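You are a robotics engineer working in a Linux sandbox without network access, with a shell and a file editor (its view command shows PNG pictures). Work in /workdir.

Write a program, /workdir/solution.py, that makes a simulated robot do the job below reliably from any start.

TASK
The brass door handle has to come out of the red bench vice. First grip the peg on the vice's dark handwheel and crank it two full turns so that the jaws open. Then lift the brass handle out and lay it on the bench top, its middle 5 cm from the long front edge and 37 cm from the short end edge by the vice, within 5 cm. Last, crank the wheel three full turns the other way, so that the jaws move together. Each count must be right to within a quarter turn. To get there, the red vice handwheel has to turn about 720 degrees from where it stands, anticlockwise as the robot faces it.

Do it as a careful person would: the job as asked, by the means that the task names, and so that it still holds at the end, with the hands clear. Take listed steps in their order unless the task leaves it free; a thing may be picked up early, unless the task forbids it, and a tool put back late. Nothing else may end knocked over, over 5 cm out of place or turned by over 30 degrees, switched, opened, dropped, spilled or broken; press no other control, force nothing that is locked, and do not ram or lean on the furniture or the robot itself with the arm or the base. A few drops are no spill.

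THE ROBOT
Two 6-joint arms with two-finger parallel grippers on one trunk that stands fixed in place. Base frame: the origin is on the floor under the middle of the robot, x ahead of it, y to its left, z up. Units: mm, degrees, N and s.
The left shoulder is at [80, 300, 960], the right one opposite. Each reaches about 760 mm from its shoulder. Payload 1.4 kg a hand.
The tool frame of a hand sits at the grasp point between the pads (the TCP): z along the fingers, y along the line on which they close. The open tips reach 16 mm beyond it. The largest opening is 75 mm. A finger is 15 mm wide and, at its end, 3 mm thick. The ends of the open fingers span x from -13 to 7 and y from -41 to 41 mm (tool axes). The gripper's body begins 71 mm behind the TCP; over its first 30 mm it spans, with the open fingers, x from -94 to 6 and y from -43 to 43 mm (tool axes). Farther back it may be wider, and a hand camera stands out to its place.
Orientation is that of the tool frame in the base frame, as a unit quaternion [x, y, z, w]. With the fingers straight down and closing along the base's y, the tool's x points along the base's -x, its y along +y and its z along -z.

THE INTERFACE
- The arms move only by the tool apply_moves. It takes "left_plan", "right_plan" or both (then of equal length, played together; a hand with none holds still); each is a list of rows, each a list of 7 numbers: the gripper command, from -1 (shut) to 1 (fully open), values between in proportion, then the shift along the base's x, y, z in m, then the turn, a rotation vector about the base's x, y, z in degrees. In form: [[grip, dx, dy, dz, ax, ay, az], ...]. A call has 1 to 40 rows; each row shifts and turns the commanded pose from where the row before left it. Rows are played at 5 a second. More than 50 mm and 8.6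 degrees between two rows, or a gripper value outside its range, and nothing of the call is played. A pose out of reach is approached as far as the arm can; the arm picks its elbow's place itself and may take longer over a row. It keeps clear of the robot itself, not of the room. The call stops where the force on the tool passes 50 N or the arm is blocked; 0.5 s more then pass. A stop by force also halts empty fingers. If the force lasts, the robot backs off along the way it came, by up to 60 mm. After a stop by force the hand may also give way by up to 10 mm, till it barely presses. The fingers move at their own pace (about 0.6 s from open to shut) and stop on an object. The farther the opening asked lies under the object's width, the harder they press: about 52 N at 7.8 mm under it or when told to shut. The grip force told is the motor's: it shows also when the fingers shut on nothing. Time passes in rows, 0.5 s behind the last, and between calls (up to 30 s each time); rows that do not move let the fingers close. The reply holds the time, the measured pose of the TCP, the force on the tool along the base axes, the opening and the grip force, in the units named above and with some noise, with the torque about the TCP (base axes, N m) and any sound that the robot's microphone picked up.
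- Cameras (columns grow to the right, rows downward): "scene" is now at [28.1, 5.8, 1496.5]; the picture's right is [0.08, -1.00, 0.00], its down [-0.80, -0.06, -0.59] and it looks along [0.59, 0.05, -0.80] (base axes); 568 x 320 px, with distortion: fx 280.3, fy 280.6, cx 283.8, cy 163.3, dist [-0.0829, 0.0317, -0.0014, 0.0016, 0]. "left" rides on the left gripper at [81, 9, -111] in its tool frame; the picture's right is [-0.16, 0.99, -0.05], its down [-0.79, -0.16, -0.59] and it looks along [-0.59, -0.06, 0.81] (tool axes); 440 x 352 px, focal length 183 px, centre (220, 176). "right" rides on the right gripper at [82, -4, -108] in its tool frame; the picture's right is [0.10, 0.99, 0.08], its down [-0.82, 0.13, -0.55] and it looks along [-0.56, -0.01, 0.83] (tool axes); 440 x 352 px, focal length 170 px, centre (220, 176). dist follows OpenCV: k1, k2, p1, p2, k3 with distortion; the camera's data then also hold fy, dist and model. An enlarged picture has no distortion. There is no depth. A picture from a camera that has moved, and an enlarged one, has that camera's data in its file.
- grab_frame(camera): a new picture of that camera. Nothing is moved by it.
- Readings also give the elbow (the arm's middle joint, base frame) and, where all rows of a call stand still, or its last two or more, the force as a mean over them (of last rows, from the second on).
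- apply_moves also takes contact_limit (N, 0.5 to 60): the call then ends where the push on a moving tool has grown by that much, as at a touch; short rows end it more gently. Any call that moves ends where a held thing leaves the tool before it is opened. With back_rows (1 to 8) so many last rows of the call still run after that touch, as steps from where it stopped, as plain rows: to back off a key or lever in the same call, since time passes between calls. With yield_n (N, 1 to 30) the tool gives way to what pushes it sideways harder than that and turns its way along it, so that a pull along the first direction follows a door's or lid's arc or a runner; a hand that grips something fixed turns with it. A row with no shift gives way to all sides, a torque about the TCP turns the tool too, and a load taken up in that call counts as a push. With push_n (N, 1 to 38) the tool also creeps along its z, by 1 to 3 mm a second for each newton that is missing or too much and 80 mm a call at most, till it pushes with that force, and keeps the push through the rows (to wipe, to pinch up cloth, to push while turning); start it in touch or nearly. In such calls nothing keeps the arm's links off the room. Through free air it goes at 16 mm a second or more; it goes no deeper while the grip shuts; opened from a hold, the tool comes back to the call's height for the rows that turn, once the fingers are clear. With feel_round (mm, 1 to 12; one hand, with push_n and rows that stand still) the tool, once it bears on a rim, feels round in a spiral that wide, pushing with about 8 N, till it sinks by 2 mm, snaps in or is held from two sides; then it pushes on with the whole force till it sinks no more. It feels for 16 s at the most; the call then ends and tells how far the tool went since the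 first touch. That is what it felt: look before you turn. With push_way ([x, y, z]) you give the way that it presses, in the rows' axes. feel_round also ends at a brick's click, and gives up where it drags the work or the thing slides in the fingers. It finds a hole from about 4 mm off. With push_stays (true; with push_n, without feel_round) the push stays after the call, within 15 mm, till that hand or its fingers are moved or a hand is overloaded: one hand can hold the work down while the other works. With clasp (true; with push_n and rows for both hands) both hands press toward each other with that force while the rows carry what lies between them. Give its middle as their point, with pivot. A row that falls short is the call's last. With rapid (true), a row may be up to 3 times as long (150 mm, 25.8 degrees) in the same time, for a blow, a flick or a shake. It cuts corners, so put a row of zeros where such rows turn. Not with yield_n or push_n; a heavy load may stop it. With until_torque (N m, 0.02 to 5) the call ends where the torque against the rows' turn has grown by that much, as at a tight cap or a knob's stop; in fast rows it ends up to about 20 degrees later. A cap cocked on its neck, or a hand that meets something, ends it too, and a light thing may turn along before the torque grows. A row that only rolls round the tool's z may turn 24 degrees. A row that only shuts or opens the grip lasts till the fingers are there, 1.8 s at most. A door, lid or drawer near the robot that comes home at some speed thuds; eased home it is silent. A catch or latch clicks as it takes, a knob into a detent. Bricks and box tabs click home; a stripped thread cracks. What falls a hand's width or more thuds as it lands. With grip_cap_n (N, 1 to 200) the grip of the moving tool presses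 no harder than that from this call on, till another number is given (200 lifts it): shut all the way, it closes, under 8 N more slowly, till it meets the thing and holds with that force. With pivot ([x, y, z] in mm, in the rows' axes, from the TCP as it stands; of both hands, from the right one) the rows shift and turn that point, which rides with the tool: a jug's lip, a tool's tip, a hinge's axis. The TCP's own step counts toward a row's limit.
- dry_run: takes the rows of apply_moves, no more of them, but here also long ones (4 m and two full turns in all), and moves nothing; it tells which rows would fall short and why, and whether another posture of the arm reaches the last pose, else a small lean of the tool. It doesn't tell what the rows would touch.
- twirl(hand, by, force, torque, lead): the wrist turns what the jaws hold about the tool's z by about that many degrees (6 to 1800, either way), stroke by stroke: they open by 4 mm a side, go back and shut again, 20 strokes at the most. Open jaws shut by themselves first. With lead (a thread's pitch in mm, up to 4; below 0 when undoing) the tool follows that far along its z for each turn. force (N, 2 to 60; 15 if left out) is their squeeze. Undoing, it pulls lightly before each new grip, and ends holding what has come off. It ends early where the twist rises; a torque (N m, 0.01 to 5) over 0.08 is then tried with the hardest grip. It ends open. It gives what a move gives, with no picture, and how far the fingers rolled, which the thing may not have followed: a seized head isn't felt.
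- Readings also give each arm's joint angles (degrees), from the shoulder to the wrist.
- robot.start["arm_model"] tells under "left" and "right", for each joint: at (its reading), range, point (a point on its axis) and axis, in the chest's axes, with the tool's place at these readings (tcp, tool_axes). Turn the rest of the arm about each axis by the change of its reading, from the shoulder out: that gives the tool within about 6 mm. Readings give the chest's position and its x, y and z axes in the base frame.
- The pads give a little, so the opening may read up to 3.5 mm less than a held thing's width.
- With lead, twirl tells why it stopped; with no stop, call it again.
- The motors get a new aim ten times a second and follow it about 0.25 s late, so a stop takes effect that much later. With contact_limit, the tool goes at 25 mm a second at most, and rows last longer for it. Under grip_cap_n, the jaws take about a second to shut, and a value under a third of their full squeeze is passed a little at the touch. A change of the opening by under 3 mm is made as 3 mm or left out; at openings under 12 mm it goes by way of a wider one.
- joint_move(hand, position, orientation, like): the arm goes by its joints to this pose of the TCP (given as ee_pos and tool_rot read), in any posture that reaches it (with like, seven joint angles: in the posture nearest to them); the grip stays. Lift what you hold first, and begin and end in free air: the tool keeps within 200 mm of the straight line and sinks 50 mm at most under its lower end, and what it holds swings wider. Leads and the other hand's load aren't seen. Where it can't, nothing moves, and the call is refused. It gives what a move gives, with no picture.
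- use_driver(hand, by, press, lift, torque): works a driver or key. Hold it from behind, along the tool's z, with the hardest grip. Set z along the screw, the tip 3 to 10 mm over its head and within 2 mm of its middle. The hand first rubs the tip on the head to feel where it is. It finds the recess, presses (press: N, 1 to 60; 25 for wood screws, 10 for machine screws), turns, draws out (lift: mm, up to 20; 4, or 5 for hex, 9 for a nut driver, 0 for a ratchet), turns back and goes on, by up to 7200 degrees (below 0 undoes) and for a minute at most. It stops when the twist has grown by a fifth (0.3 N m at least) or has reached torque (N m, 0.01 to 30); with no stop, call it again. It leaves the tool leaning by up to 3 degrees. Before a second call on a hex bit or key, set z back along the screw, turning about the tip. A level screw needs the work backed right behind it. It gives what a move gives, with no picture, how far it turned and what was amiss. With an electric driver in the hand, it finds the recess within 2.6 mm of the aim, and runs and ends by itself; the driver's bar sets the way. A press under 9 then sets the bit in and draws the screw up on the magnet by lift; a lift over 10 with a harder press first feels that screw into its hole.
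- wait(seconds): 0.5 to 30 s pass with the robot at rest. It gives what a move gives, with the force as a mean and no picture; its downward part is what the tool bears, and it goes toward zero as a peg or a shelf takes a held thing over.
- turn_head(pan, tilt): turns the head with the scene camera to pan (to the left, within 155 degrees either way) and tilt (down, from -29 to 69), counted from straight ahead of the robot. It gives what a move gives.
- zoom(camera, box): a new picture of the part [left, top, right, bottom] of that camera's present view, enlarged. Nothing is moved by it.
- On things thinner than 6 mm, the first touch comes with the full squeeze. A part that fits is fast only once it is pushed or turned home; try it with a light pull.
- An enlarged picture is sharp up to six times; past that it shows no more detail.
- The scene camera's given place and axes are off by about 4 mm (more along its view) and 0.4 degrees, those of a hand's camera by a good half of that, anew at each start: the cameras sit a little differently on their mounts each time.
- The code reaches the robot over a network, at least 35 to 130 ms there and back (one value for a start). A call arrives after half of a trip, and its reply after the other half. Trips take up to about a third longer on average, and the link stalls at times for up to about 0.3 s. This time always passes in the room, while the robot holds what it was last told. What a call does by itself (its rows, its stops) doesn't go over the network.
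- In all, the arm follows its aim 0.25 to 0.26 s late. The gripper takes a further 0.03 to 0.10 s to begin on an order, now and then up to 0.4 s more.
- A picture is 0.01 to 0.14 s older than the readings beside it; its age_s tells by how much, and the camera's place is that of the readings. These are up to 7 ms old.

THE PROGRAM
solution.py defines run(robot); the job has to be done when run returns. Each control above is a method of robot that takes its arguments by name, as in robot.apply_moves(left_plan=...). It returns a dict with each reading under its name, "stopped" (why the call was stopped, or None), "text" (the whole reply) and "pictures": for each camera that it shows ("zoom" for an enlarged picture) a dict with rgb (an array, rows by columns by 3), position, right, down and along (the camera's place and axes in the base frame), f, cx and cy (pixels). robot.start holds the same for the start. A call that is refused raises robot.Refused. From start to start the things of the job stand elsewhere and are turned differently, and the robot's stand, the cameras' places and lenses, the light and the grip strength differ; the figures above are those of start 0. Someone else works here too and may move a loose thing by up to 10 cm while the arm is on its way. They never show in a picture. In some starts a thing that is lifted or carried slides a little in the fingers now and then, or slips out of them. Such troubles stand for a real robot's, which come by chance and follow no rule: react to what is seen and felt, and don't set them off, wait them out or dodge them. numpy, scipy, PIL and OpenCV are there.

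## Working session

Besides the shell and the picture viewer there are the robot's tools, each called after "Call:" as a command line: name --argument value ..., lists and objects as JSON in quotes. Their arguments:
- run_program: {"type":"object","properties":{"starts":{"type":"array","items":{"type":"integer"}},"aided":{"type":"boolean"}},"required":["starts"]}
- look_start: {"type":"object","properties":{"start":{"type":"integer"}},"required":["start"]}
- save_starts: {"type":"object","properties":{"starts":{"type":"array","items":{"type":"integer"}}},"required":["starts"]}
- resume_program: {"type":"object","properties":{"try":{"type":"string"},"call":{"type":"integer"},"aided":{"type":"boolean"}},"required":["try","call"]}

Start 0 reads:
t: 0.0
left_ee_pos: [397.7, 299.8, 884.9]
left_tool_rot: [0.005, 1.0, 0.005, 0.002]
left_force: [-0.1, -0.2, -0.7]
left_moment: [0.0, -0.04, 0.02]
left_finger_gap: 75.0
left_grasp_force: 0.1
left_joint angles: [0.4, 26.7, 0.0, 93.3, 59.8, 90.6, -0.3]
left_elbow: [199.2, 299.1, 1196.0]
right_ee_pos: [397.2, -303.1, 884.3]
right_tool_rot: [0.001, 1.0, -0.003, 0.001]
right_force: [0.1, 0.0, 0.2]
right_moment: [-0.01, -0.03, -0.02]
right_finger_gap: 75.0
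right_grasp_force: 0.0
right_joint angles: [-0.3, 26.7, 0.0, 93.4, 59.7, 90.4, -0.3]
right_elbow: [199.1, -301.0, 1196.1]
chest position: [-0.1, 0.1, 959.9]
chest axes: [[1.0, 0.0, 0.0], [0.0, 1.0, 0.0], [0.0, 0.0, 1.0]]
head pan, tilt: [4.5, 53.5]
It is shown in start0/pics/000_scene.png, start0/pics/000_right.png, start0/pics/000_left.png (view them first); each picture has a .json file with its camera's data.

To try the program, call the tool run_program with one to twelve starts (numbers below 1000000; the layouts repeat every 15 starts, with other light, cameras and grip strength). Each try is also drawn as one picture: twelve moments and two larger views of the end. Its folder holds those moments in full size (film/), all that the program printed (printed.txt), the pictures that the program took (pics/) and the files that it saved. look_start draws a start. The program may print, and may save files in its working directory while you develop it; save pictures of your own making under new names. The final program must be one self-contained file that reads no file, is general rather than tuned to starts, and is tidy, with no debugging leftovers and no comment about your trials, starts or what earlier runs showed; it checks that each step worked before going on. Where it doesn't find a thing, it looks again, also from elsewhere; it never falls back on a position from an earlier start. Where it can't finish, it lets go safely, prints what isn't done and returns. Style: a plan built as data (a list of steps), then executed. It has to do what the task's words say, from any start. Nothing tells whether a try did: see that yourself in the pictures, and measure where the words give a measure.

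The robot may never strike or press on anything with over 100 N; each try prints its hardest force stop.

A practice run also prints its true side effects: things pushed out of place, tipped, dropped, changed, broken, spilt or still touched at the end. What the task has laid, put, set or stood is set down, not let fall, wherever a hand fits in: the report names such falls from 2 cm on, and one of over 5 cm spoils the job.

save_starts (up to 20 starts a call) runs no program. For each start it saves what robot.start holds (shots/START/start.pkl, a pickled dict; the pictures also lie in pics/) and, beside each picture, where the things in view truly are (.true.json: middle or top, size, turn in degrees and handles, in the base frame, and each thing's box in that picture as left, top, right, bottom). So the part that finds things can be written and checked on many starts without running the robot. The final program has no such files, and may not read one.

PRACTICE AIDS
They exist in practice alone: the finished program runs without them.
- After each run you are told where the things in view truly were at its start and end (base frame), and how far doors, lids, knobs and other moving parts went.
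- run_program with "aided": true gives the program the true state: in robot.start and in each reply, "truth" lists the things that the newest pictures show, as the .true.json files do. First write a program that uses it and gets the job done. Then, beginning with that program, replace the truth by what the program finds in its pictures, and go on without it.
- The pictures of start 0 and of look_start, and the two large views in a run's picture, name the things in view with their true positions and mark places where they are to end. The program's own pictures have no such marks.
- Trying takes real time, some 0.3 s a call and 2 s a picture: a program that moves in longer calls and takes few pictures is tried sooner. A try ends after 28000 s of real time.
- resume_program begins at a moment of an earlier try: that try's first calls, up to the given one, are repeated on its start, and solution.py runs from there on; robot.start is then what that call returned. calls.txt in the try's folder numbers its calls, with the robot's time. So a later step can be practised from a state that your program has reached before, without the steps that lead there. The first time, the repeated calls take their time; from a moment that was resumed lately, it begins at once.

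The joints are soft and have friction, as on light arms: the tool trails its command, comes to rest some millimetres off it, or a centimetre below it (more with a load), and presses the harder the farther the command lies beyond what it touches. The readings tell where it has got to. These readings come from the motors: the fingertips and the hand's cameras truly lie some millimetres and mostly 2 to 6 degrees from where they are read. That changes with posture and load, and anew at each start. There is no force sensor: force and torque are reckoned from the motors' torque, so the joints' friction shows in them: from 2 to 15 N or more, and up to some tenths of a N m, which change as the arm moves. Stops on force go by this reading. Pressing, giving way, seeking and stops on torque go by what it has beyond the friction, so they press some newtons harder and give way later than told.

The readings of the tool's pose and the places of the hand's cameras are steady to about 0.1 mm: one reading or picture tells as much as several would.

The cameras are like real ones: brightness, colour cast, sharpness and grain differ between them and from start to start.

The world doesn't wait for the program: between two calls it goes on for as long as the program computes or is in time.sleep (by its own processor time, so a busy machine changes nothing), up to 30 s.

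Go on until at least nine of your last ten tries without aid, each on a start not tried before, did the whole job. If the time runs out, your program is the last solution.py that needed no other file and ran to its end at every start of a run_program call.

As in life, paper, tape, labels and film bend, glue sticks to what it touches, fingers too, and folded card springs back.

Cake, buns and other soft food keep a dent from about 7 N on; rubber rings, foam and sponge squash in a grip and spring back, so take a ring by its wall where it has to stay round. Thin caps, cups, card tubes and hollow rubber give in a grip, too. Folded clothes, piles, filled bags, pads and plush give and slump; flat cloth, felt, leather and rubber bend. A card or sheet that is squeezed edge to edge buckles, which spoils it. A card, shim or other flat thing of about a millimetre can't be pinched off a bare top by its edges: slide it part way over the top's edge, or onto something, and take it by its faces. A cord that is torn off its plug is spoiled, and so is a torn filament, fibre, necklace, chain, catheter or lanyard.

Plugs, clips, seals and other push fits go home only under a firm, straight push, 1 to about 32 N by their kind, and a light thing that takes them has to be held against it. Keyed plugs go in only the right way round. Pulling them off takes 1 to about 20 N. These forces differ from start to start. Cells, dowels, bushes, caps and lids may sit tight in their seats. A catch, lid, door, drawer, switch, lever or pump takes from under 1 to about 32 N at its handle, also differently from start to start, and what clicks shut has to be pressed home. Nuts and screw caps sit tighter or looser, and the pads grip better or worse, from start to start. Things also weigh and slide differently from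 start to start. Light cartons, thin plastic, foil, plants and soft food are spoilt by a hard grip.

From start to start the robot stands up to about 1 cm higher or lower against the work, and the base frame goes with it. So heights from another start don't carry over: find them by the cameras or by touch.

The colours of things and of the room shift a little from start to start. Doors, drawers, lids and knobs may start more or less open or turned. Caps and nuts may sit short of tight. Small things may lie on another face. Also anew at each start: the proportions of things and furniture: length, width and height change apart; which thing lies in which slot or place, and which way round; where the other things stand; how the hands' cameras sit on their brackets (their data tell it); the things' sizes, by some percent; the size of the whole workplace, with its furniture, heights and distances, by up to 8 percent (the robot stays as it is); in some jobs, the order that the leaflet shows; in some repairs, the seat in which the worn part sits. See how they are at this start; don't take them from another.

```bash
cd /workdir; ls -laR . | head -50; cat start0/pics/*.json; nproc; free -g
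```

```text
.:
total 16
drwxr-xr-x  4 agent agent 4096 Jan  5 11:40 .
drwxr-xr-x 22 root  root  4096 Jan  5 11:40 ..
drwxr-xr-x  2 agent agent 4096 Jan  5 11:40 pics
drwxr-xr-x  3 agent agent 4096 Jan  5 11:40 start0

./pics:
total 8
drwxr-xr-x 2 agent agent 4096 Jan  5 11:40 .
drwxr-xr-x 4 agent agent 4096 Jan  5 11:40 ..

./start0:
total 12
drwxr-xr-x 3 agent agent 4096 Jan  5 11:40 .
drwxr-xr-x 4 agent agent 4096 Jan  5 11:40 ..
drwxr-xr-x 2 agent agent 4096 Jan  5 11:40 pics

./start0/pics:
total 672
drwxr-xr-x 2 agent agent   4096 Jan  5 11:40 .
drwxr-xr-x 3 agent agent   4096 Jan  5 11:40 ..
-rw-r--r-- 1 agent agent    191 Jan  1  1970 000_left.json
-rw-r--r-- 1 agent agent 212524 Jan  1  1970 000_left.png
-rw-r--r-- 1 agent agent    197 Jan  1  1970 000_right.json
-rw-r--r-- 1 agent agent 178434 Jan  1  1970 000_right.png
-rw-r--r-- 1 agent agent    271 Jan  1  1970 000_scene.json
-rw-r--r-- 1 agent agent 273566 Jan  1  1970 000_scene.png
{"position": [317.6, 308.8, 995.6], "right": [0.1718, 0.9833, 0.06], "down": [0.789, -0.1737, 0.5893], "along": [0.59, -0.0539, -0.8057], "f": 183.3, "cx": 220.0, "cy": 176.0, "age_s": 0.017}{"position": [315.0, -305.1, 991.5], "right": [-0.1023, 0.9911, -0.0848], "down": [0.8214, 0.1323, 0.555], "along": [0.5612, -0.0129, -0.8276], "f": 169.8, "cx": 220.0, "cy": 176.0, "age_s": 0.024}{"position": [28.1, 5.8, 1496.5], "right": [0.0783, -0.9969, 0.0], "down": [-0.8017, -0.063, -0.5945], "along": [0.5926, 0.0466, -0.8041], "f": 280.3, "cx": 283.8, "cy": 163.3, "fy": 280.6, "dist": [-0.0829, 0.0317, -0.0014, 0.0016, 0], "model": "radial", "age_s": 0.042}2
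               total        used        free      shared  buff/cache   available
Mem:               3           0           3           0           0           3
Swap:              0           0           0
```

View /workdir/start0/pics/000_scene.png

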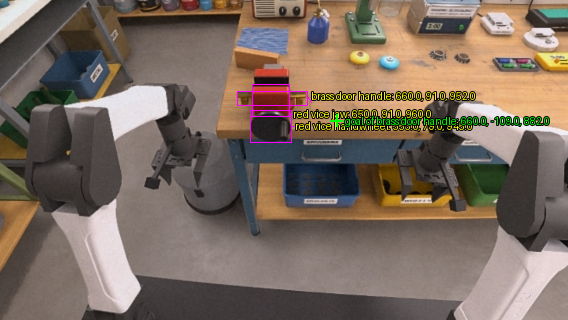

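View /workdir/start0/pics/000_right.png

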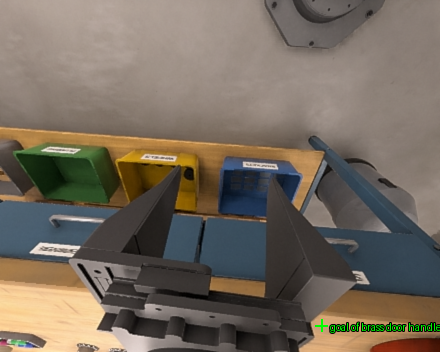

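View /workdir/start0/pics/000_left.png

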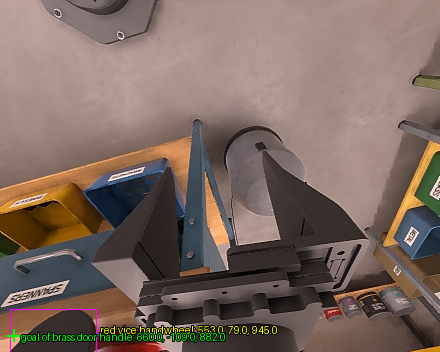

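Call:
save_starts --starts '[0,1,2,3,4,5,6,7,8,9,10,11,12,13,14,15,16,17,18,19]'

```text
shots/0: start.pkl, pics/000_scene.true.json, pics/000_right.true.json, pics/000_left.true.json
shots/1: start.pkl, pics/000_scene.true.json, pics/000_right.true.json, pics/000_left.true.json
shots/2: start.pkl, pics/000_scene.true.json, pics/000_right.true.json, pics/000_left.true.json
shots/3: start.pkl, pics/000_scene.true.json, pics/000_right.true.json, pics/000_left.true.json
shots/4: start.pkl, pics/000_scene.true.json, pics/000_right.true.json, pics/000_left.true.json
shots/5: start.pkl, pics/000_scene.true.json, pics/000_right.true.json, pics/000_left.true.json
shots/6: start.pkl, pics/000_scene.true.json, pics/000_right.true.json, pics/000_left.true.json
shots/7: start.pkl, pics/000_scene.true.json, pics/000_right.true.json, pics/000_left.true.json
shots/8: start.pkl, pics/000_scene.true.json, pics/000_right.true.json, pics/000_left.true.json
shots/9: start.pkl, pics/000_scene.true.json, pics/000_right.true.json, pics/000_left.true.json
shots/10: start.pkl, pics/000_scene.true.json, pics/000_right.true.json, pics/000_left.true.json
shots/11: start.pkl, pics/000_scene.true.json, pics/000_right.true.json, pics/000_left.true.json
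shots/12: start.pkl, pics/000_scene.true.json, pics/000_right.true.json, pics/000_left.true.json
shots/13: start.pkl, pics/000_scene.true.json, pics/000_right.true.json, pics/000_left.true.json
shots/14: start.pkl, pics/000_scene.true.json, pics/000_right.true.json, pics/000_left.true.json
shots/15: start.pkl, pics/000_scene.true.json, pics/000_right.true.json, pics/000_left.true.json
shots/16: start.pkl, pics/000_scene.true.json, pics/000_right.true.json, pics/000_left.true.json
shots/17: start.pkl, pics/000_scene.true.json, pics/000_right.true.json, pics/000_left.true.json
shots/18: start.pkl, pics/000_scene.true.json, pics/000_right.true.json, pics/000_left.true.json
shots/19: start.pkl, pics/000_scene.true.json, pics/000_right.true.json, pics/000_left.true.json
```

```bash
cd /workdir; ls -R shots | head -30; cat shots/0/pics/*scene.true.json; python3 -c "
import pickle
d=pickle.load(open('shots/0/start.pkl','rb'))
for k,v in d.items():
    if k!='pictures': print(k,v)
print({k:{a:(b if a!='rgb' else b.shape) for a,b in v.items()} for k,v in d['pictures'].items()})
"; pip list 2>/dev/null
```

```text
shots:
0
1
10
11
12
13
14
15
16
17
18
19
2
3
4
5
6
7
8
9

shots/0:
pics
start.pkl

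shots/0/pics:
000_left.json
000_left.png
000_left.true.json
{"time_s": 0.0, "things": [{"name": "red vice handwheel", "centre": [553.0, 79.0, 945.0], "handles": [[520.0, 45.0, 963.0]], "moves": "turns", "axis": [-1.0, -0.07, 0.0], "pivot": [557.0, 84.0, 942.0], "now": 1740.0, "shut_open": [0.0, 3600.0], "box": [250, 110, 291, 142]}, {"name": "brass door handle", "centre": [660.0, 91.0, 952.0], "size": [200.0, 28.0, 34.0], "yaw": 94.0, "tilt": 0, "foot_top_z": [935.0, 969.0], "box": [237, 91, 307, 105]}, {"name": "main bench", "top": [1091.0, -810.0, 882.0], "size": [2180.0, 840.0], "yaw": -86.0}, {"name": "red vice jaw", "centre": [650.0, 91.0, 960.0], "moves": "slides", "axis": [-1.0, -0.07, 0.0], "now": 29.0, "shut_open": [0.0, 60.0], "box": [252, 84, 289, 116]}]}stopped None
text t: 0.0
left_ee_pos: [397.7, 299.8, 884.9]
left_tool_rot: [0.005, 1.0, 0.005, 0.002]
left_force: [-0.1, -0.2, -0.7]
left_moment: [0.0, -0.04, 0.02]
left_finger_gap: 75.0
left_grasp_force: 0.1
left_joint angles: [0.4, 26.7, 0.0, 93.3, 59.8, 90.6, -0.3]
left_elbow: [199.2, 299.1, 1196.0]
right_ee_pos: [397.2, -303.1, 884.3]
right_tool_rot: [0.001, 1.0, -0.003, 0.001]
right_force: [0.1, 0.0, 0.2]
right_moment: [-0.01, -0.03, -0.02]
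right_finger_gap: 75.0
right_grasp_force: 0.0
right_joint angles: [-0.3, 26.7, 0.0, 93.4, 59.7, 90.4, -0.3]
right_elbow: [199.1, -301.0, 1196.1]
chest position: [-0.1, 0.1, 959.9]
chest axes: [[1.0, 0.0, 0.0], [0.0, 1.0, 0.0], [0.0, 0.0, 1.0]]
head pan, tilt: [4.5, 53.5]
t 0.0
left_ee_pos [397.7, 299.8, 884.9]
left_tool_rot [0.005, 1.0, 0.005, 0.002]
left_force [-0.1, -0.2, -0.7]
left_moment [0.0, -0.04, 0.02]
left_finger_gap 75.0
left_grasp_force 0.1
left_joint angles [0.4, 26.7, 0.0, 93.3, 59.8, 90.6, -0.3]
left_elbow [199.2, 299.1, 1196.0]
right_ee_pos [397.2, -303.1, 884.3]
right_tool_rot [0.001, 1.0, -0.003, 0.001]
right_force [0.1, 0.0, 0.2]
right_moment [-0.01, -0.03, -0.02]
right_finger_gap 75.0
right_grasp_force 0.0
right_joint angles [-0.3, 26.7, 0.0, 93.4, 59.7, 90.4, -0.3]
right_elbow [199.1, -301.0, 1196.1]
chest position [-0.1, 0.1, 959.9]
chest axes [[1.0, 0.0, 0.0], [0.0, 1.0, 0.0], [0.0, 0.0, 1.0]]
head pan, tilt [4.5, 53.5]
arm_model {'left': {'at': [0.35, 26.71, 0.0, 93.27, 59.79, 90.55, -0.27], 'range': [[-148.0, 173.0], [-88.0, 118.0], [0.0, 0.0], [2.0, 175.0], [-88.0, 88.0], [2.0, 178.0], [-118.0, 118.0]], 'point': [[60.0, 300.0, -40.9], [80.0, 299.9, 0.0], [80.0, 299.9, 0.0], [198.7, 299.1, 235.8], [440.9, 297.6, 165.4], [480.6, 297.4, 91.5], [441.3, 298.0, 56.1]], 'axis': [[0.0, 0.0, -1.0], [0.0061, 1.0, 0.0], [0.0, 0.0, 0.0], [0.0061, 1.0, 0.0], [0.0061, 1.0, 0.0], [1.0, -0.0061, 0.0039], [-0.004, -0.0096, 0.9999]], 'slides': [False, False, False, False, False, False, False], 'tcp': [397.8, 299.7, -75.1], 'tool_axes': [[-0.9999, 0.0108, -0.0039], [0.0107, 0.9999, 0.0096], [0.004, 0.0096, -0.9999]]}, 'right': {'at': [-0.31, 26.72, 0.0, 93.43, 59.72, 90.37, -0.25], 'range': [[-148.0, 173.0], [-88.0, 118.0], [0.0, 0.0], [2.0, 175.0], [-88.0, 88.0],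 [2.0, 178.0], [-118.0, 118.0]], 'point': [[60.0, -300.0, -40.9], [80.0, -300.1, 0.0], [80.0, -300.1, 0.0], [198.7, -300.7, 235.8], [440.7, -302.1, 164.6], [480.3, -302.3, 90.7], [440.9, -302.3, 55.3]], 'axis': [[0.0, 0.0, 1.0], [0.0055, 1.0, 0.0], [0.0, 0.0, 0.0], [0.0055, 1.0, 0.0], [0.0055, 1.0, 0.0], [-1.0, 0.0055, -0.0022], [0.0022, -0.0064, -1.0]], 'slides': [False, False, False, False, False, False, False], 'tcp': [397.2, -303.1, -75.8], 'tool_axes': [[-1.0, 0.001, -0.0022], [0.0011, 1.0, -0.0064], [0.0022, -0.0064, -1.0]]}}
{'scene': {'position': array([  28.1,    5.8, 1496.5]), 'right': array([ 0.0783, -0.9969,  0.    ]), 'down': array([-0.8017, -0.063 , -0.5945]), 'along': array([ 0.5926,  0.0466, -0.8041]), 'f': 280.3, 'cx': 283.8, 'cy': 163.3, 'fy': 280.6, 'dist': array([-0.0829,  0.0317, -0.0014,  0.0016,  0.    ]), 'model': 'radial', 'age_s': 0.042, 'rgb': (320, 568, 3)}, 'right': {'position': array([ 315. , -305.1,  991.5]), 'right': array([-0.1023,  0.9911, -0.0848]), 'down': array([0.8214, 0.1323, 0.555 ]), 'along': array([ 0.5612, -0.0129, -0.8276]), 'f': 169.8, 'cx': 220.0, 'cy': 176.0, 'age_s': 0.024, 'rgb': (352, 440, 3)}, 'left': {'position': array([317.6, 308.8, 995.6]), 'right': array([0.1718, 0.9833, 0.06  ]), 'down': array([ 0.789 , -0.1737,  0.5893]), 'along': array([ 0.59  , -0.0539, -0.8057]), 'f': 183.3, 'cx': 220.0, 'cy': 176.0, 'age_s': 0.017, 'rgb': (352, 440, 3)}}
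```

```bash
cd /workdir; python3 -c "
import json,pickle,numpy as np
from PIL import Image
ims=[]
for s in range(20):
    d=pickle.load(open(f'shots/{s}/start.pkl','rb'))
    t=json.load(open(f'shots/{s}/pics/000_scene.true.json'))
    print(s, d['head pan, tilt'], d['chest position'], d['left_ee_pos'],d['right_ee_pos'])
    for th in t['things']:
        print('   ',{k:v for k,v in th.items() if k not in('box','moves','shut_open')})
    ims.append(d['pictures']['scene']['rgb'])
for k in range(2):
    Image.fromarray(np.vstack([np.hstack(ims[k*9+i*3:k*9+i*3+3]) for i in range(3)])).save(f'/tmp/m{k}.png')
"; python3 -V; python3 -c "import cv2,scipy,numpy;print(cv2.__version__,scipy.__version__,numpy.__version__)"; python3 -c "import matplotlib"
```

```text
0 [4.5, 53.5] [-0.1, 0.1, 959.9] [397.7, 299.8, 884.9] [397.2, -303.1, 884.3]
    {'name': 'red vice handwheel', 'centre': [553.0, 79.0, 945.0], 'handles': [[520.0, 45.0, 963.0]], 'axis': [-1.0, -0.07, 0.0], 'pivot': [557.0, 84.0, 942.0], 'now': 1740.0}
    {'name': 'brass door handle', 'centre': [660.0, 91.0, 952.0], 'size': [200.0, 28.0, 34.0], 'yaw': 94.0, 'tilt': 0, 'foot_top_z': [935.0, 969.0]}
    {'name': 'main bench', 'top': [1091.0, -810.0, 882.0], 'size': [2180.0, 840.0], 'yaw': -86.0}
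    {'name': 'red vice jaw', 'centre': [650.0, 91.0, 960.0], 'axis': [-1.0, -0.07, 0.0], 'now': 29.0}
1 [-2.0, 37.2] [-0.0, 0.0, 960.0] [396.6, 297.6, 884.9] [305.7, -300.3, 884.3]
    {'name': 'red vice handwheel', 'centre': [619.0, -22.0, 942.0], 'handles': [[572.0, -17.0, 960.0]], 'axis': [-0.67, 0.74, 0.0], 'pivot': [626.0, -22.0, 939.0], 'now': 1740.0}
    {'name': 'brass door handle', 'centre': [696.0, -99.0, 949.0], 'size': [200.0, 28.0, 34.0], 'yaw': 42.0, 'tilt': 0, 'foot_top_z': [932.0, 966.0]}
    {'name': 'screwdrivers drawer', 'centre': [254.0, -612.0, 744.0], 'handles': [[143.0, -491.0, 759.0]], 'axis': [-0.67, 0.74, 0.0], 'now': 0.0}
    {'name': 'spanners drawer', 'centre': [634.0, -266.0, 744.0], 'handles': [[524.0, -144.0, 759.0]], 'axis': [-0.67, 0.74, 0.0], 'now': 0.0}
    {'name': 'skate wheel', 'centre': [569.0, -583.0, 891.0], 'size': [71.0, 71.0, 24.0], 'yaw': 120.0, 'tilt': 0, 'foot_top_z': [879.0, 903.0]}
    {'name': 'second skate wheel bearing', 'centre': [569.0, -583.0, 906.0], 'axis': [0.0, 0.0, -1.0], 'now': 0.0}
    {'name': 'skate wheel', 'centre': [663.0, -508.0, 891.0], 'size': [71.0, 71.0, 24.0], 'yaw': 36.0, 'tilt': 0, 'foot_top_z': [879.0, 903.0]}
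    {'name': 'skate wheel bearing', 'centre': [663.0, -508.0, 906.0], 'axis': [0.0, 0.0, -1.0], 'now': 0.0}
    {'name': 'red vice jaw', 'centre': [689.0, -91.0, 956.0], 'axis': [-0.67, 0.74, 0.0], 'now': 29.0}
2 [-12.9, 43.4] [-0.0, 0.0, 960.0] [396.6, 297.7, 884.5] [303.2, -300.4, 884.1]
    {'name': 'red vice handwheel', 'centre': [648.0, 2.0, 943.0], 'handles': [[600.0, 6.0, 962.0]], 'axis': [-0.69, 0.72, 0.0], 'pivot': [654.0, 2.0, 941.0], 'now': 1740.0}
    {'name': 'brass door handle', 'centre': [725.0, -72.0, 951.0], 'size': [200.0, 28.0, 34.0], 'yaw': 44.0, 'tilt': 0, 'foot_top_z': [934.0, 968.0]}
    {'name': 'main bench', 'top': [308.0, -980.0, 881.0], 'size': [2180.0, 840.0], 'yaw': -136.0}
    {'name': 'screwdrivers drawer', 'centre': [297.0, -598.0, 746.0], 'handles': [[184.0, -479.0, 761.0]], 'axis': [-0.69, 0.72, 0.0], 'now': 0.0}
    {'name': 'skate wheel', 'centre': [615.0, -544.0, 893.0], 'size': [71.0, 71.0, 24.0], 'yaw': 33.0, 'tilt': 0, 'foot_top_z': [881.0, 905.0]}
    {'name': 'second skate wheel bearing', 'centre': [615.0, -544.0, 908.0], 'axis': [0.0, 0.0, -1.0], 'now': 0.0}
    {'name': 'spanners drawer', 'centre': [669.0, -241.0, 746.0], 'handles': [[555.0, -122.0, 761.0]], 'axis': [-0.69, 0.72, 0.0], 'now': 0.0}
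    {'name': 'skate wheel', 'centre': [697.0, -483.0, 893.0], 'size': [71.0, 71.0, 24.0], 'yaw': 54.0, 'tilt': 0, 'foot_top_z': [881.0, 905.0]}
    {'name': 'skate wheel bearing', 'centre': [697.0, -483.0, 908.0], 'axis': [0.0, 0.0, -1.0], 'now': 0.0}
3 [-3.4, 53.0] [-0.2, 0.1, 960.1] [396.4, 300.0, 885.4] [299.5, -244.1, 884.1]
    {'name': 'red vice handwheel', 'centre': [597.0, 74.0, 962.0], 'handles': [[548.0, 73.0, 981.0]], 'axis': [-0.76, 0.65, 0.0], 'pivot': [604.0, 75.0, 960.0], 'now': 1740.0}
    {'name': 'brass door handle', 'centre': [683.0, 7.0, 970.0], 'size': [204.0, 29.0, 35.0], 'yaw': 50.0, 'tilt': 0, 'foot_top_z': [953.0, 987.0]}
    {'name': 'main bench', 'top': [350.0, -957.0, 899.0], 'size': [2224.0, 857.0], 'yaw': -131.0}
    {'name': 'screwdrivers drawer', 'centre': [301.0, -569.0, 761.0], 'handles': [[174.0, -460.0, 776.0]], 'axis': [-0.76, 0.65, 0.0], 'now': 0.0}
    {'name': 'spanners drawer', 'centre': [643.0, -170.0, 761.0], 'handles': [[515.0, -61.0, 776.0]], 'axis': [-0.76, 0.65, 0.0], 'now': 0.0}
    {'name': 'red vice jaw', 'centre': [676.0, 13.0, 977.0], 'axis': [-0.76, 0.65, 0.0], 'now': 29.6}
    {'name': 'skate wheel', 'centre': [629.0, -502.0, 911.0], 'size': [72.0, 72.0, 24.0], 'yaw': 114.0, 'tilt': 0, 'foot_top_z': [898.0, 923.0]}
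    {'name': 'second skate wheel bearing', 'centre': [629.0, -502.0, 926.0], 'axis': [0.0, 0.0, -1.0], 'now': 0.0}
4 [3.8, 46.8] [0.1, 0.0, 960.0] [397.3, 299.3, 885.2] [300.3, -245.8, 884.6]
    {'name': 'red vice handwheel', 'centre': [649.0, 16.0, 966.0], 'handles': [[601.0, 20.0, 985.0]], 'axis': [-0.7, 0.72, 0.0], 'pivot': [656.0, 16.0, 963.0], 'now': 1740.0}
    {'name': 'brass door handle', 'centre': [729.0, -60.0, 973.0], 'size': [204.0, 28.0, 35.0], 'yaw': 44.0, 'tilt': 0, 'foot_top_z': [956.0, 991.0]}
    {'name': 'screwdrivers drawer', 'centre': [295.0, -595.0, 765.0], 'handles': [[178.0, -475.0, 780.0]], 'axis': [-0.7, 0.72, 0.0], 'now': 0.0}
    {'name': 'spanners drawer', 'centre': [672.0, -231.0, 765.0], 'handles': [[555.0, -111.0, 780.0]], 'axis': [-0.7, 0.72, 0.0], 'now': 0.0}
    {'name': 'skate wheel', 'centre': [629.0, -552.0, 914.0], 'size': [72.0, 72.0, 24.0], 'yaw': 63.0, 'tilt': 0, 'foot_top_z': [902.0, 927.0]}
    {'name': 'second skate wheel bearing', 'centre': [629.0, -552.0, 930.0], 'axis': [0.0, 0.0, -1.0], 'now': 0.0}
5 [-13.2, 45.9] [-0.1, 0.1, 960.0] [397.2, 297.5, 886.3] [397.4, -303.0, 884.2]
    {'name': 'red vice handwheel', 'centre': [563.0, 124.0, 954.0], 'handles': [[524.0, 96.0, 973.0]], 'axis': [-0.99, 0.11, 0.0], 'pivot': [568.0, 129.0, 951.0], 'now': 1740.0}
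    {'name': 'brass door handle', 'centre': [673.0, 118.0, 961.0], 'size': [204.0, 29.0, 35.0], 'yaw': 84.0, 'tilt': 0, 'foot_top_z': [944.0, 979.0]}
    {'name': 'main bench', 'top': [943.0, -864.0, 890.0], 'size': [2222.0, 856.0], 'yaw': -96.0}
    {'name': 'red vice jaw', 'centre': [663.0, 119.0, 969.0], 'axis': [-0.99, 0.11, 0.0], 'now': 29.6}
    {'name': 'screwdrivers drawer', 'centre': [683.0, -573.0, 752.0], 'handles': [[517.0, -555.0, 768.0]], 'axis': [-0.99, 0.11, 0.0], 'now': 0.0}
    {'name': 'spanners drawer', 'centre': [739.0, -51.0, 752.0], 'handles': [[572.0, -33.0, 768.0]], 'axis': [-0.99, 0.11, 0.0], 'now': 0.0}
6 [12.1, 52.2] [0.1, -0.0, 960.2] [398.7, 302.6, 884.9] [299.0, -246.5, 883.8]
    {'name': 'red vice handwheel', 'centre': [644.0, 3.0, 947.0], 'handles': [[596.0, 9.0, 965.0]], 'axis': [-0.66, 0.75, 0.0], 'pivot': [650.0, 3.0, 944.0], 'now': 1740.0}
    {'name': 'brass door handle', 'centre': [718.0, -74.0, 954.0], 'size': [200.0, 28.0, 34.0], 'yaw': 41.0, 'tilt': 0, 'foot_top_z': [937.0, 971.0]}
    {'name': 'screwdrivers drawer', 'centre': [270.0, -582.0, 749.0], 'handles': [[160.0, -459.0, 764.0]], 'axis': [-0.66, 0.75, 0.0], 'now': 0.0}
    {'name': 'spanners drawer', 'centre': [655.0, -241.0, 749.0], 'handles': [[546.0, -117.0, 764.0]], 'axis': [-0.66, 0.75, 0.0], 'now': 0.0}
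    {'name': 'skate wheel', 'centre': [585.0, -554.0, 896.0], 'size': [71.0, 71.0, 24.0], 'yaw': 13.0, 'tilt': 0, 'foot_top_z': [884.0, 908.0]}
    {'name': 'second skate wheel bearing', 'centre': [585.0, -554.0, 911.0], 'axis': [0.0, 0.0, -1.0], 'now': 0.0}
    {'name': 'skate wheel', 'centre': [670.0, -485.0, 896.0], 'size': [71.0, 71.0, 24.0], 'yaw': 85.0, 'tilt': 0, 'foot_top_z': [884.0, 908.0]}
    {'name': 'skate wheel bearing', 'centre': [670.0, -485.0, 911.0], 'axis': [0.0, 0.0, -1.0], 'now': 0.0}
7 [-8.7, 47.3] [-0.1, -0.0, 960.0] [398.0, 300.9, 885.2] [306.8, -302.5, 884.3]
    {'name': 'red vice handwheel', 'centre': [625.0, 58.0, 953.0], 'handles': [[577.0, 56.0, 971.0]], 'axis': [-0.78, 0.62, 0.0], 'pivot': [631.0, 59.0, 950.0], 'now': 1740.0}
    {'name': 'brass door handle', 'centre': [712.0, -5.0, 960.0], 'size': [200.0, 28.0, 34.0], 'yaw': 51.0, 'tilt': 0, 'foot_top_z': [943.0, 977.0]}
    {'name': 'main bench', 'top': [419.0, -961.0, 890.0], 'size': [2180.0, 840.0], 'yaw': -129.0}
    {'name': 'screwdrivers drawer', 'centre': [357.0, -583.0, 755.0], 'handles': [[229.0, -480.0, 770.0]], 'axis': [-0.78, 0.62, 0.0], 'now': 0.0}
    {'name': 'skate wheel', 'centre': [663.0, -505.0, 902.0], 'size': [71.0, 71.0, 24.0], 'yaw': 57.0, 'tilt': 0, 'foot_top_z': [890.0, 914.0]}
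    {'name': 'second skate wheel bearing', 'centre': [663.0, -505.0, 917.0], 'axis': [0.0, 0.0, -1.0], 'now': 0.0}
    {'name': 'spanners drawer', 'centre': [678.0, -180.0, 755.0], 'handles': [[549.0, -77.0, 770.0]], 'axis': [-0.78, 0.62, 0.0], 'now': 0.0}
    {'name': 'red vice jaw', 'centre': [704.0, 1.0, 967.0], 'axis': [-0.78, 0.62, 0.0], 'now': 29.0}
    {'name': 'skate wheel', 'centre': [735.0, -432.0, 902.0], 'size': [71.0, 71.0, 24.0], 'yaw': 0.0, 'tilt': 0, 'foot_top_z': [890.0, 914.0]}
    {'name': 'skate wheel bearing', 'centre': [735.0, -432.0, 917.0], 'axis': [0.0, 0.0, -1.0], 'now': 0.0}
8 [-12.8, 32.6] [0.0, 0.0, 960.1] [396.6, 301.0, 885.3] [297.9, -244.0, 883.9]
    {'name': 'red vice handwheel', 'centre': [645.0, -11.0, 966.0], 'handles': [[597.0, -5.0, 985.0]], 'axis': [-0.67, 0.74, 0.0], 'pivot': [652.0, -11.0, 964.0], 'now': 1740.0}
    {'name': 'brass door handle', 'centre': [723.0, -89.0, 974.0], 'size': [204.0, 29.0, 35.0], 'yaw': 42.0, 'tilt': 0, 'foot_top_z': [956.0, 991.0]}
    {'name': 'main bench', 'top': [270.0, -1000.0, 903.0], 'size': [2219.0, 855.0], 'yaw': -138.0}
    {'name': 'spanners drawer', 'centre': [659.0, -258.0, 765.0], 'handles': [[547.0, -134.0, 780.0]], 'axis': [-0.67, 0.74, 0.0], 'now': 0.0}
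    {'name': 'screwdrivers drawer', 'centre': [270.0, -610.0, 765.0], 'handles': [[158.0, -486.0, 780.0]], 'axis': [-0.67, 0.74, 0.0], 'now': 0.0}
9 [-18.3, 52.3] [0.0, 0.2, 960.0] [400.3, 301.5, 895.6] [301.5, -245.6, 884.5]
    {'name': 'red vice handwheel', 'centre': [612.0, 22.0, 958.0], 'handles': [[564.0, 24.0, 977.0]], 'axis': [-0.73, 0.69, 0.0], 'pivot': [619.0, 22.0, 955.0], 'now': 1740.0}
    {'name': 'brass door handle', 'centre': [696.0, -50.0, 966.0], 'size': [204.0, 29.0, 35.0], 'yaw': 47.0, 'tilt': 0, 'foot_top_z': [948.0, 983.0]}
    {'name': 'main bench', 'top': [315.0, -997.0, 894.0], 'size': [2226.0, 858.0], 'yaw': -133.0}
    {'name': 'spanners drawer', 'centre': [646.0, -225.0, 756.0], 'handles': [[524.0, -109.0, 772.0]], 'axis': [-0.73, 0.69, 0.0], 'now': 0.0}
    {'name': 'screwdrivers drawer', 'centre': [285.0, -607.0, 756.0], 'handles': [[163.0, -492.0, 772.0]], 'axis': [-0.73, 0.69, 0.0], 'now': 0.0}
    {'name': 'skate wheel', 'centre': [607.0, -541.0, 906.0], 'size': [72.0, 72.0, 25.0], 'yaw': 14.0, 'tilt': 0, 'foot_top_z': [894.0, 919.0]}
    {'name': 'second skate wheel bearing', 'centre': [607.0, -541.0, 922.0], 'axis': [0.0, 0.0, -1.0], 'now': 0.0}
    {'name': 'skate wheel', 'centre': [689.0, -466.0, 906.0], 'size': [72.0, 72.0, 25.0], 'yaw': 92.0, 'tilt': 0, 'foot_top_z': [894.0, 919.0]}
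    {'name': 'skate wheel bearing', 'centre': [689.0, -466.0, 922.0], 'axis': [0.0, 0.0, -1.0], 'now': 0.0}
    {'name': 'red vice jaw', 'centre': [688.0, -43.0, 973.0], 'axis': [-0.73, 0.69, 0.0], 'now': 29.6}
10 [12.9, 55.5] [-0.0, -0.1, 960.2] [396.5, 301.6, 883.7] [395.8, -300.3, 884.2]
    {'name': 'red vice handwheel', 'centre': [565.0, 71.0, 955.0], 'handles': [[527.0, 41.0, 973.0]], 'axis': [-1.0, 0.05, 0.0], 'pivot': [570.0, 76.0, 952.0], 'now': 1740.0}
    {'name': 'brass door handle', 'centre': [676.0, 71.0, 962.0], 'size': [204.0, 29.0, 35.0], 'yaw': 87.0, 'tilt': 0, 'foot_top_z': [945.0, 979.0]}
    {'name': 'main bench', 'top': [1003.0, -895.0, 891.0], 'size': [2226.0, 858.0], 'yaw': -93.0}
    {'name': 'red vice jaw', 'centre': [665.0, 71.0, 969.0], 'axis': [-1.0, 0.05, 0.0], 'now': 29.6}
    {'name': 'spanners drawer', 'centre': [751.0, -94.0, 753.0], 'handles': [[584.0, -86.0, 768.0]], 'axis': [-1.0, 0.05, 0.0], 'now': 0.0}
11 [-5.2, 42.3] [-0.0, 0.1, 960.1] [397.7, 299.5, 885.3] [298.3, -246.7, 883.6]
    {'name': 'red vice handwheel', 'centre': [598.0, 45.0, 948.0], 'handles': [[550.0, 46.0, 966.0]], 'axis': [-0.73, 0.68, 0.0], 'pivot': [604.0, 46.0, 945.0], 'now': 1740.0}
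    {'name': 'brass door handle', 'centre': [680.0, -25.0, 955.0], 'size': [200.0, 28.0, 34.0], 'yaw': 47.0, 'tilt': 0, 'foot_top_z': [938.0, 972.0]}
    {'name': 'screwdrivers drawer', 'centre': [283.0, -574.0, 750.0], 'handles': [[163.0, -462.0, 765.0]], 'axis': [-0.73, 0.68, 0.0], 'now': 0.0}
    {'name': 'spanners drawer', 'centre': [633.0, -196.0, 750.0], 'handles': [[513.0, -84.0, 765.0]], 'axis': [-0.73, 0.68, 0.0], 'now': 0.0}
    {'name': 'skate wheel', 'centre': [595.0, -519.0, 897.0], 'size': [71.0, 71.0, 24.0], 'yaw': 115.0, 'tilt': 0, 'foot_top_z': [885.0, 909.0]}
    {'name': 'second skate wheel bearing', 'centre': [595.0, -519.0, 912.0], 'axis': [0.0, 0.0, -1.0], 'now': 0.0}
    {'name': 'red vice jaw', 'centre': [673.0, -18.0, 962.0], 'axis': [-0.73, 0.68, 0.0], 'now': 29.0}
    {'name': 'oak batten', 'centre': [730.0, -313.0, 920.0], 'size': [160.0, 28.0, 70.0], 'yaw': -122.0, 'tilt': 0, 'foot_top_z': [885.0, 955.0]}
    {'name': 'skate wheel', 'centre': [690.0, -448.0, 897.0], 'size': [71.0, 71.0, 24.0], 'yaw': -2.0, 'tilt': 0, 'foot_top_z': [885.0, 909.0]}
    {'name': 'skate wheel bearing', 'centre': [690.0, -448.0, 912.0], 'axis': [0.0, 0.0, -1.0], 'now': 0.0}
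12 [-25.8, 54.6] [0.1, -0.0, 960.0] [397.5, 301.9, 885.7] [306.9, -302.9, 884.6]
    {'name': 'red vice handwheel', 'centre': [609.0, -79.0, 939.0], 'handles': [[563.0, -71.0, 957.0]], 'axis': [-0.62, 0.78, 0.0], 'pivot': [616.0, -80.0, 936.0], 'now': 1740.0}
    {'name': 'brass door handle', 'centre': [679.0, -159.0, 946.0], 'size': [200.0, 28.0, 34.0], 'yaw': 38.0, 'tilt': 0, 'foot_top_z': [929.0, 963.0]}
    {'name': 'main bench', 'top': [178.0, -1025.0, 876.0], 'size': [2180.0, 840.0], 'yaw': -142.0}
    {'name': 'spanners drawer', 'centre': [608.0, -323.0, 741.0], 'handles': [[505.0, -194.0, 756.0]], 'axis': [-0.62, 0.78, 0.0], 'now': 0.0}
    {'name': 'screwdrivers drawer', 'centre': [204.0, -643.0, 741.0], 'handles': [[102.0, -514.0, 756.0]], 'axis': [-0.62, 0.78, 0.0], 'now': 0.0}
    {'name': 'skate wheel', 'centre': [521.0, -624.0, 888.0], 'size': [71.0, 71.0, 24.0], 'yaw': 108.0, 'tilt': 0, 'foot_top_z': [876.0, 900.0]}
    {'name': 'second skate wheel bearing', 'centre': [521.0, -624.0, 903.0], 'axis': [0.0, 0.0, -1.0], 'now': 0.0}
    {'name': 'red vice jaw', 'centre': [674.0, -153.0, 953.0], 'axis': [-0.62, 0.78, 0.0], 'now': 29.0}
    {'name': 'skate wheel', 'centre': [608.0, -572.0, 888.0], 'size': [71.0, 71.0, 24.0], 'yaw': 5.0, 'tilt': 0, 'foot_top_z': [876.0, 900.0]}
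    {'name': 'skate wheel bearing', 'centre': [608.0, -572.0, 903.0], 'axis': [0.0, 0.0, -1.0], 'now': 0.0}
13 [-19.8, 38.4] [-0.0, 0.1, 960.1] [396.9, 300.7, 886.9] [388.9, -221.8, 885.8]
    {'name': 'red vice handwheel', 'centre': [620.0, -45.0, 935.0], 'handles': [[573.0, -36.0, 953.0]], 'axis': [-0.62, 0.78, 0.0], 'pivot': [626.0, -45.0, 932.0], 'now': 1740.0}
    {'name': 'brass door handle', 'centre': [690.0, -125.0, 942.0], 'size': [200.0, 28.0, 34.0], 'yaw': 39.0, 'tilt': 0, 'foot_top_z': [925.0, 959.0]}
    {'name': 'main bench', 'top': [191.0, -991.0, 872.0], 'size': [2180.0, 840.0], 'yaw': -141.0}
    {'name': 'spanners drawer', 'centre': [618.0, -288.0, 737.0], 'handles': [[516.0, -159.0, 752.0]], 'axis': [-0.62, 0.78, 0.0], 'now': 0.0}
    {'name': 'red vice jaw', 'centre': [684.0, -118.0, 949.0], 'axis': [-0.62, 0.78, 0.0], 'now': 29.0}
    {'name': 'oak batten', 'centre': [726.0, -396.0, 907.0], 'size': [160.0, 28.0, 70.0], 'yaw': -158.0, 'tilt': 0, 'foot_top_z': [872.0, 942.0]}
    {'name': 'skate wheel', 'centre': [637.0, -543.0, 884.0], 'size': [71.0, 71.0, 24.0], 'yaw': 84.0, 'tilt': 0, 'foot_top_z': [872.0, 896.0]}
    {'name': 'skate wheel bearing', 'centre': [637.0, -543.0, 899.0], 'axis': [0.0, 0.0, -1.0], 'now': 0.0}
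    {'name': 'screwdrivers drawer', 'centre': [215.0, -609.0, 737.0], 'handles': [[113.0, -480.0, 752.0]], 'axis': [-0.62, 0.78, 0.0], 'now': 0.0}
14 [63.7, 50.1] [-0.2, 0.1, 960.1] [189.4, 627.8, 894.9] [305.9, -300.4, 884.7]
    {'name': 'red vice handwheel', 'centre': [377.0, 510.0, 934.0], 'handles': [[340.0, 479.0, 950.0]], 'axis': [-1.0, 0.02, 0.0], 'pivot': [381.0, 515.0, 931.0], 'now': 1736.9}
    {'name': 'brass door handle', 'centre': [485.0, 513.0, 941.0], 'size': [200.0, 28.0, 34.0], 'yaw': 89.0, 'tilt': 0, 'foot_top_z': [924.0, 958.0]}
    {'name': 'red vice jaw', 'centre': [474.0, 513.0, 948.0], 'axis': [-1.0, 0.02, 0.0], 'now': 28.9}
    {'name': 'screwdrivers drawer', 'centre': [550.0, -162.0, 736.0], 'handles': [[386.0, -158.0, 751.0]], 'axis': [-1.0, 0.02, 0.0], 'now': 0.0}
15 [11.2, 53.5] [0.0, -0.0, 959.9] [397.6, 300.5, 886.2] [398.0, -299.8, 885.5]
    {'name': 'red vice handwheel', 'centre': [553.0, 79.0, 945.0], 'handles': [[520.0, 45.0, 963.0]], 'axis': [-1.0, -0.07, 0.0], 'pivot': [557.0, 84.0, 942.0], 'now': 1740.0}
    {'name': 'brass door handle', 'centre': [660.0, 92.0, 952.0], 'size': [200.0, 28.0, 34.0], 'yaw': 94.0, 'tilt': 0, 'foot_top_z': [935.0, 969.0]}
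    {'name': 'main bench', 'top': [1091.0, -810.0, 882.0], 'size': [2180.0, 840.0], 'yaw': -86.0}
    {'name': 'red vice jaw', 'centre': [650.0, 91.0, 960.0], 'axis': [-1.0, -0.07, 0.0], 'now': 29.0}
16 [9.7, 48.0] [-0.1, 0.1, 960.1] [396.3, 300.3, 884.5] [306.2, -300.3, 884.1]
    {'name': 'red vice handwheel', 'centre': [619.0, -22.0, 942.0], 'handles': [[572.0, -17.0, 960.0]], 'axis': [-0.67, 0.74, 0.0], 'pivot': [626.0, -22.0, 939.0], 'now': 1740.0}
    {'name': 'brass door handle', 'centre': [696.0, -99.0, 949.0], 'size': [200.0, 28.0, 34.0], 'yaw': 42.0, 'tilt': 0, 'foot_top_z': [932.0, 966.0]}
    {'name': 'screwdrivers drawer', 'centre': [254.0, -612.0, 744.0], 'handles': [[143.0, -491.0, 759.0]], 'axis': [-0.67, 0.74, 0.0], 'now': 0.0}
    {'name': 'spanners drawer', 'centre': [634.0, -266.0, 744.0], 'handles': [[524.0, -144.0, 759.0]], 'axis': [-0.67, 0.74, 0.0], 'now': 0.0}
    {'name': 'skate wheel', 'centre': [569.0, -583.0, 891.0], 'size': [71.0, 71.0, 24.0], 'yaw': 120.0, 'tilt': 0, 'foot_top_z': [879.0, 903.0]}
    {'name': 'second skate wheel bearing', 'centre': [569.0, -583.0, 906.0], 'axis': [0.0, 0.0, -1.0], 'now': 0.0}
    {'name': 'skate wheel', 'centre': [663.0, -508.0, 891.0], 'size': [71.0, 71.0, 24.0], 'yaw': 36.0, 'tilt': 0, 'foot_top_z': [879.0, 903.0]}
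    {'name': 'skate wheel bearing', 'centre': [663.0, -508.0, 906.0], 'axis': [0.0, 0.0, -1.0], 'now': 0.0}
    {'name': 'red vice jaw', 'centre': [689.0, -91.0, 956.0], 'axis': [-0.67, 0.74, 0.0], 'now': 29.0}
17 [-22.3, 46.0] [-0.2, 0.1, 960.1] [396.8, 299.1, 885.3] [303.0, -300.7, 884.2]
    {'name': 'red vice handwheel', 'centre': [648.0, 2.0, 943.0], 'handles': [[600.0, 6.0, 962.0]], 'axis': [-0.69, 0.72, 0.0], 'pivot': [654.0, 2.0, 941.0], 'now': 1740.0}
    {'name': 'brass door handle', 'centre': [725.0, -72.0, 951.0], 'size': [200.0, 28.0, 34.0], 'yaw': 44.0, 'tilt': 0, 'foot_top_z': [934.0, 968.0]}
    {'name': 'main bench', 'top': [308.0, -980.0, 881.0], 'size': [2180.0, 840.0], 'yaw': -136.0}
    {'name': 'screwdrivers drawer', 'centre': [297.0, -598.0, 746.0], 'handles': [[184.0, -479.0, 761.0]], 'axis': [-0.69, 0.72, 0.0], 'now': 0.0}
    {'name': 'skate wheel', 'centre': [615.0, -544.0, 893.0], 'size': [71.0, 71.0, 24.0], 'yaw': 33.0, 'tilt': 0, 'foot_top_z': [881.0, 905.0]}
    {'name': 'second skate wheel bearing', 'centre': [615.0, -544.0, 908.0], 'axis': [0.0, 0.0, -1.0], 'now': 0.0}
    {'name': 'spanners drawer', 'centre': [669.0, -241.0, 746.0], 'handles': [[555.0, -122.0, 761.0]], 'axis': [-0.69, 0.72, 0.0], 'now': 0.0}
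    {'name': 'skate wheel', 'centre': [697.0, -483.0, 893.0], 'size': [71.0, 71.0, 24.0], 'yaw': 54.0, 'tilt': 0, 'foot_top_z': [881.0, 905.0]}
    {'name': 'skate wheel bearing', 'centre': [697.0, -483.0, 908.0], 'axis': [0.0, 0.0, -1.0], 'now': 0.0}
18 [19.1, 34.8] [-0.1, -0.0, 959.9] [395.9, 302.8, 885.9] [299.4, -244.6, 884.1]
    {'name': 'red vice handwheel', 'centre': [597.0, 74.0, 962.0], 'handles': [[548.0, 73.0, 981.0]], 'axis': [-0.76, 0.65, 0.0], 'pivot': [604.0, 75.0, 960.0], 'now': 1740.0}
    {'name': 'brass door handle', 'centre': [684.0, 6.0, 970.0], 'size': [204.0, 29.0, 35.0], 'yaw': 49.0, 'tilt': 0, 'foot_top_z': [953.0, 987.0]}
    {'name': 'screwdrivers drawer', 'centre': [301.0, -569.0, 761.0], 'handles': [[174.0, -460.0, 776.0]], 'axis': [-0.76, 0.65, 0.0], 'now': 0.0}
    {'name': 'spanners drawer', 'centre': [643.0, -170.0, 761.0], 'handles': [[515.0, -61.0, 776.0]], 'axis': [-0.76, 0.65, 0.0], 'now': 0.0}
    {'name': 'red vice jaw', 'centre': [676.0, 13.0, 977.0], 'axis': [-0.76, 0.65, 0.0], 'now': 29.6}
    {'name': 'skate wheel', 'centre': [629.0, -502.0, 911.0], 'size': [72.0, 72.0, 24.0], 'yaw': 114.0, 'tilt': 0, 'foot_top_z': [898.0, 923.0]}
    {'name': 'second skate wheel bearing', 'centre': [629.0, -502.0, 926.0], 'axis': [0.0, 0.0, -1.0], 'now': 0.0}
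19 [-17.7, 47.7] [-0.2, 0.2, 960.0] [396.9, 300.3, 885.0] [300.3, -246.2, 884.4]
    {'name': 'red vice handwheel', 'centre': [649.0, 16.0, 966.0], 'handles': [[601.0, 20.0, 985.0]], 'axis': [-0.7, 0.72, 0.0], 'pivot': [656.0, 16.0, 963.0], 'now': 1740.0}
    {'name': 'brass door handle', 'centre': [730.0, -61.0, 973.0], 'size': [204.0, 28.0, 35.0], 'yaw': 44.0, 'tilt': 0, 'foot_top_z': [956.0, 991.0]}
    {'name': 'main bench', 'top': [307.0, -985.0, 902.0], 'size': [2218.0, 855.0], 'yaw': -136.0}
    {'name': 'screwdrivers drawer', 'centre': [295.0, -595.0, 765.0], 'handles': [[178.0, -475.0, 780.0]], 'axis': [-0.7, 0.72, 0.0], 'now': 0.0}
    {'name': 'spanners drawer', 'centre': [672.0, -231.0, 765.0], 'handles': [[555.0, -111.0, 780.0]], 'axis': [-0.7, 0.72, 0.0], 'now': 0.0}
    {'name': 'skate wheel', 'centre': [629.0, -552.0, 914.0], 'size': [72.0, 72.0, 24.0], 'yaw': 63.0, 'tilt': 0, 'foot_top_z': [902.0, 927.0]}
    {'name': 'second skate wheel bearing', 'centre': [629.0, -552.0, 930.0], 'axis': [0.0, 0.0, -1.0], 'now': 0.0}
Python 3.13.15
4.12.0 1.16.1 2.3.5Traceback (most recent call last):
  File "<string>", line 1, in <module>
    import matplotlib
ModuleNotFoundError: No module named 'matplotlib'
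```

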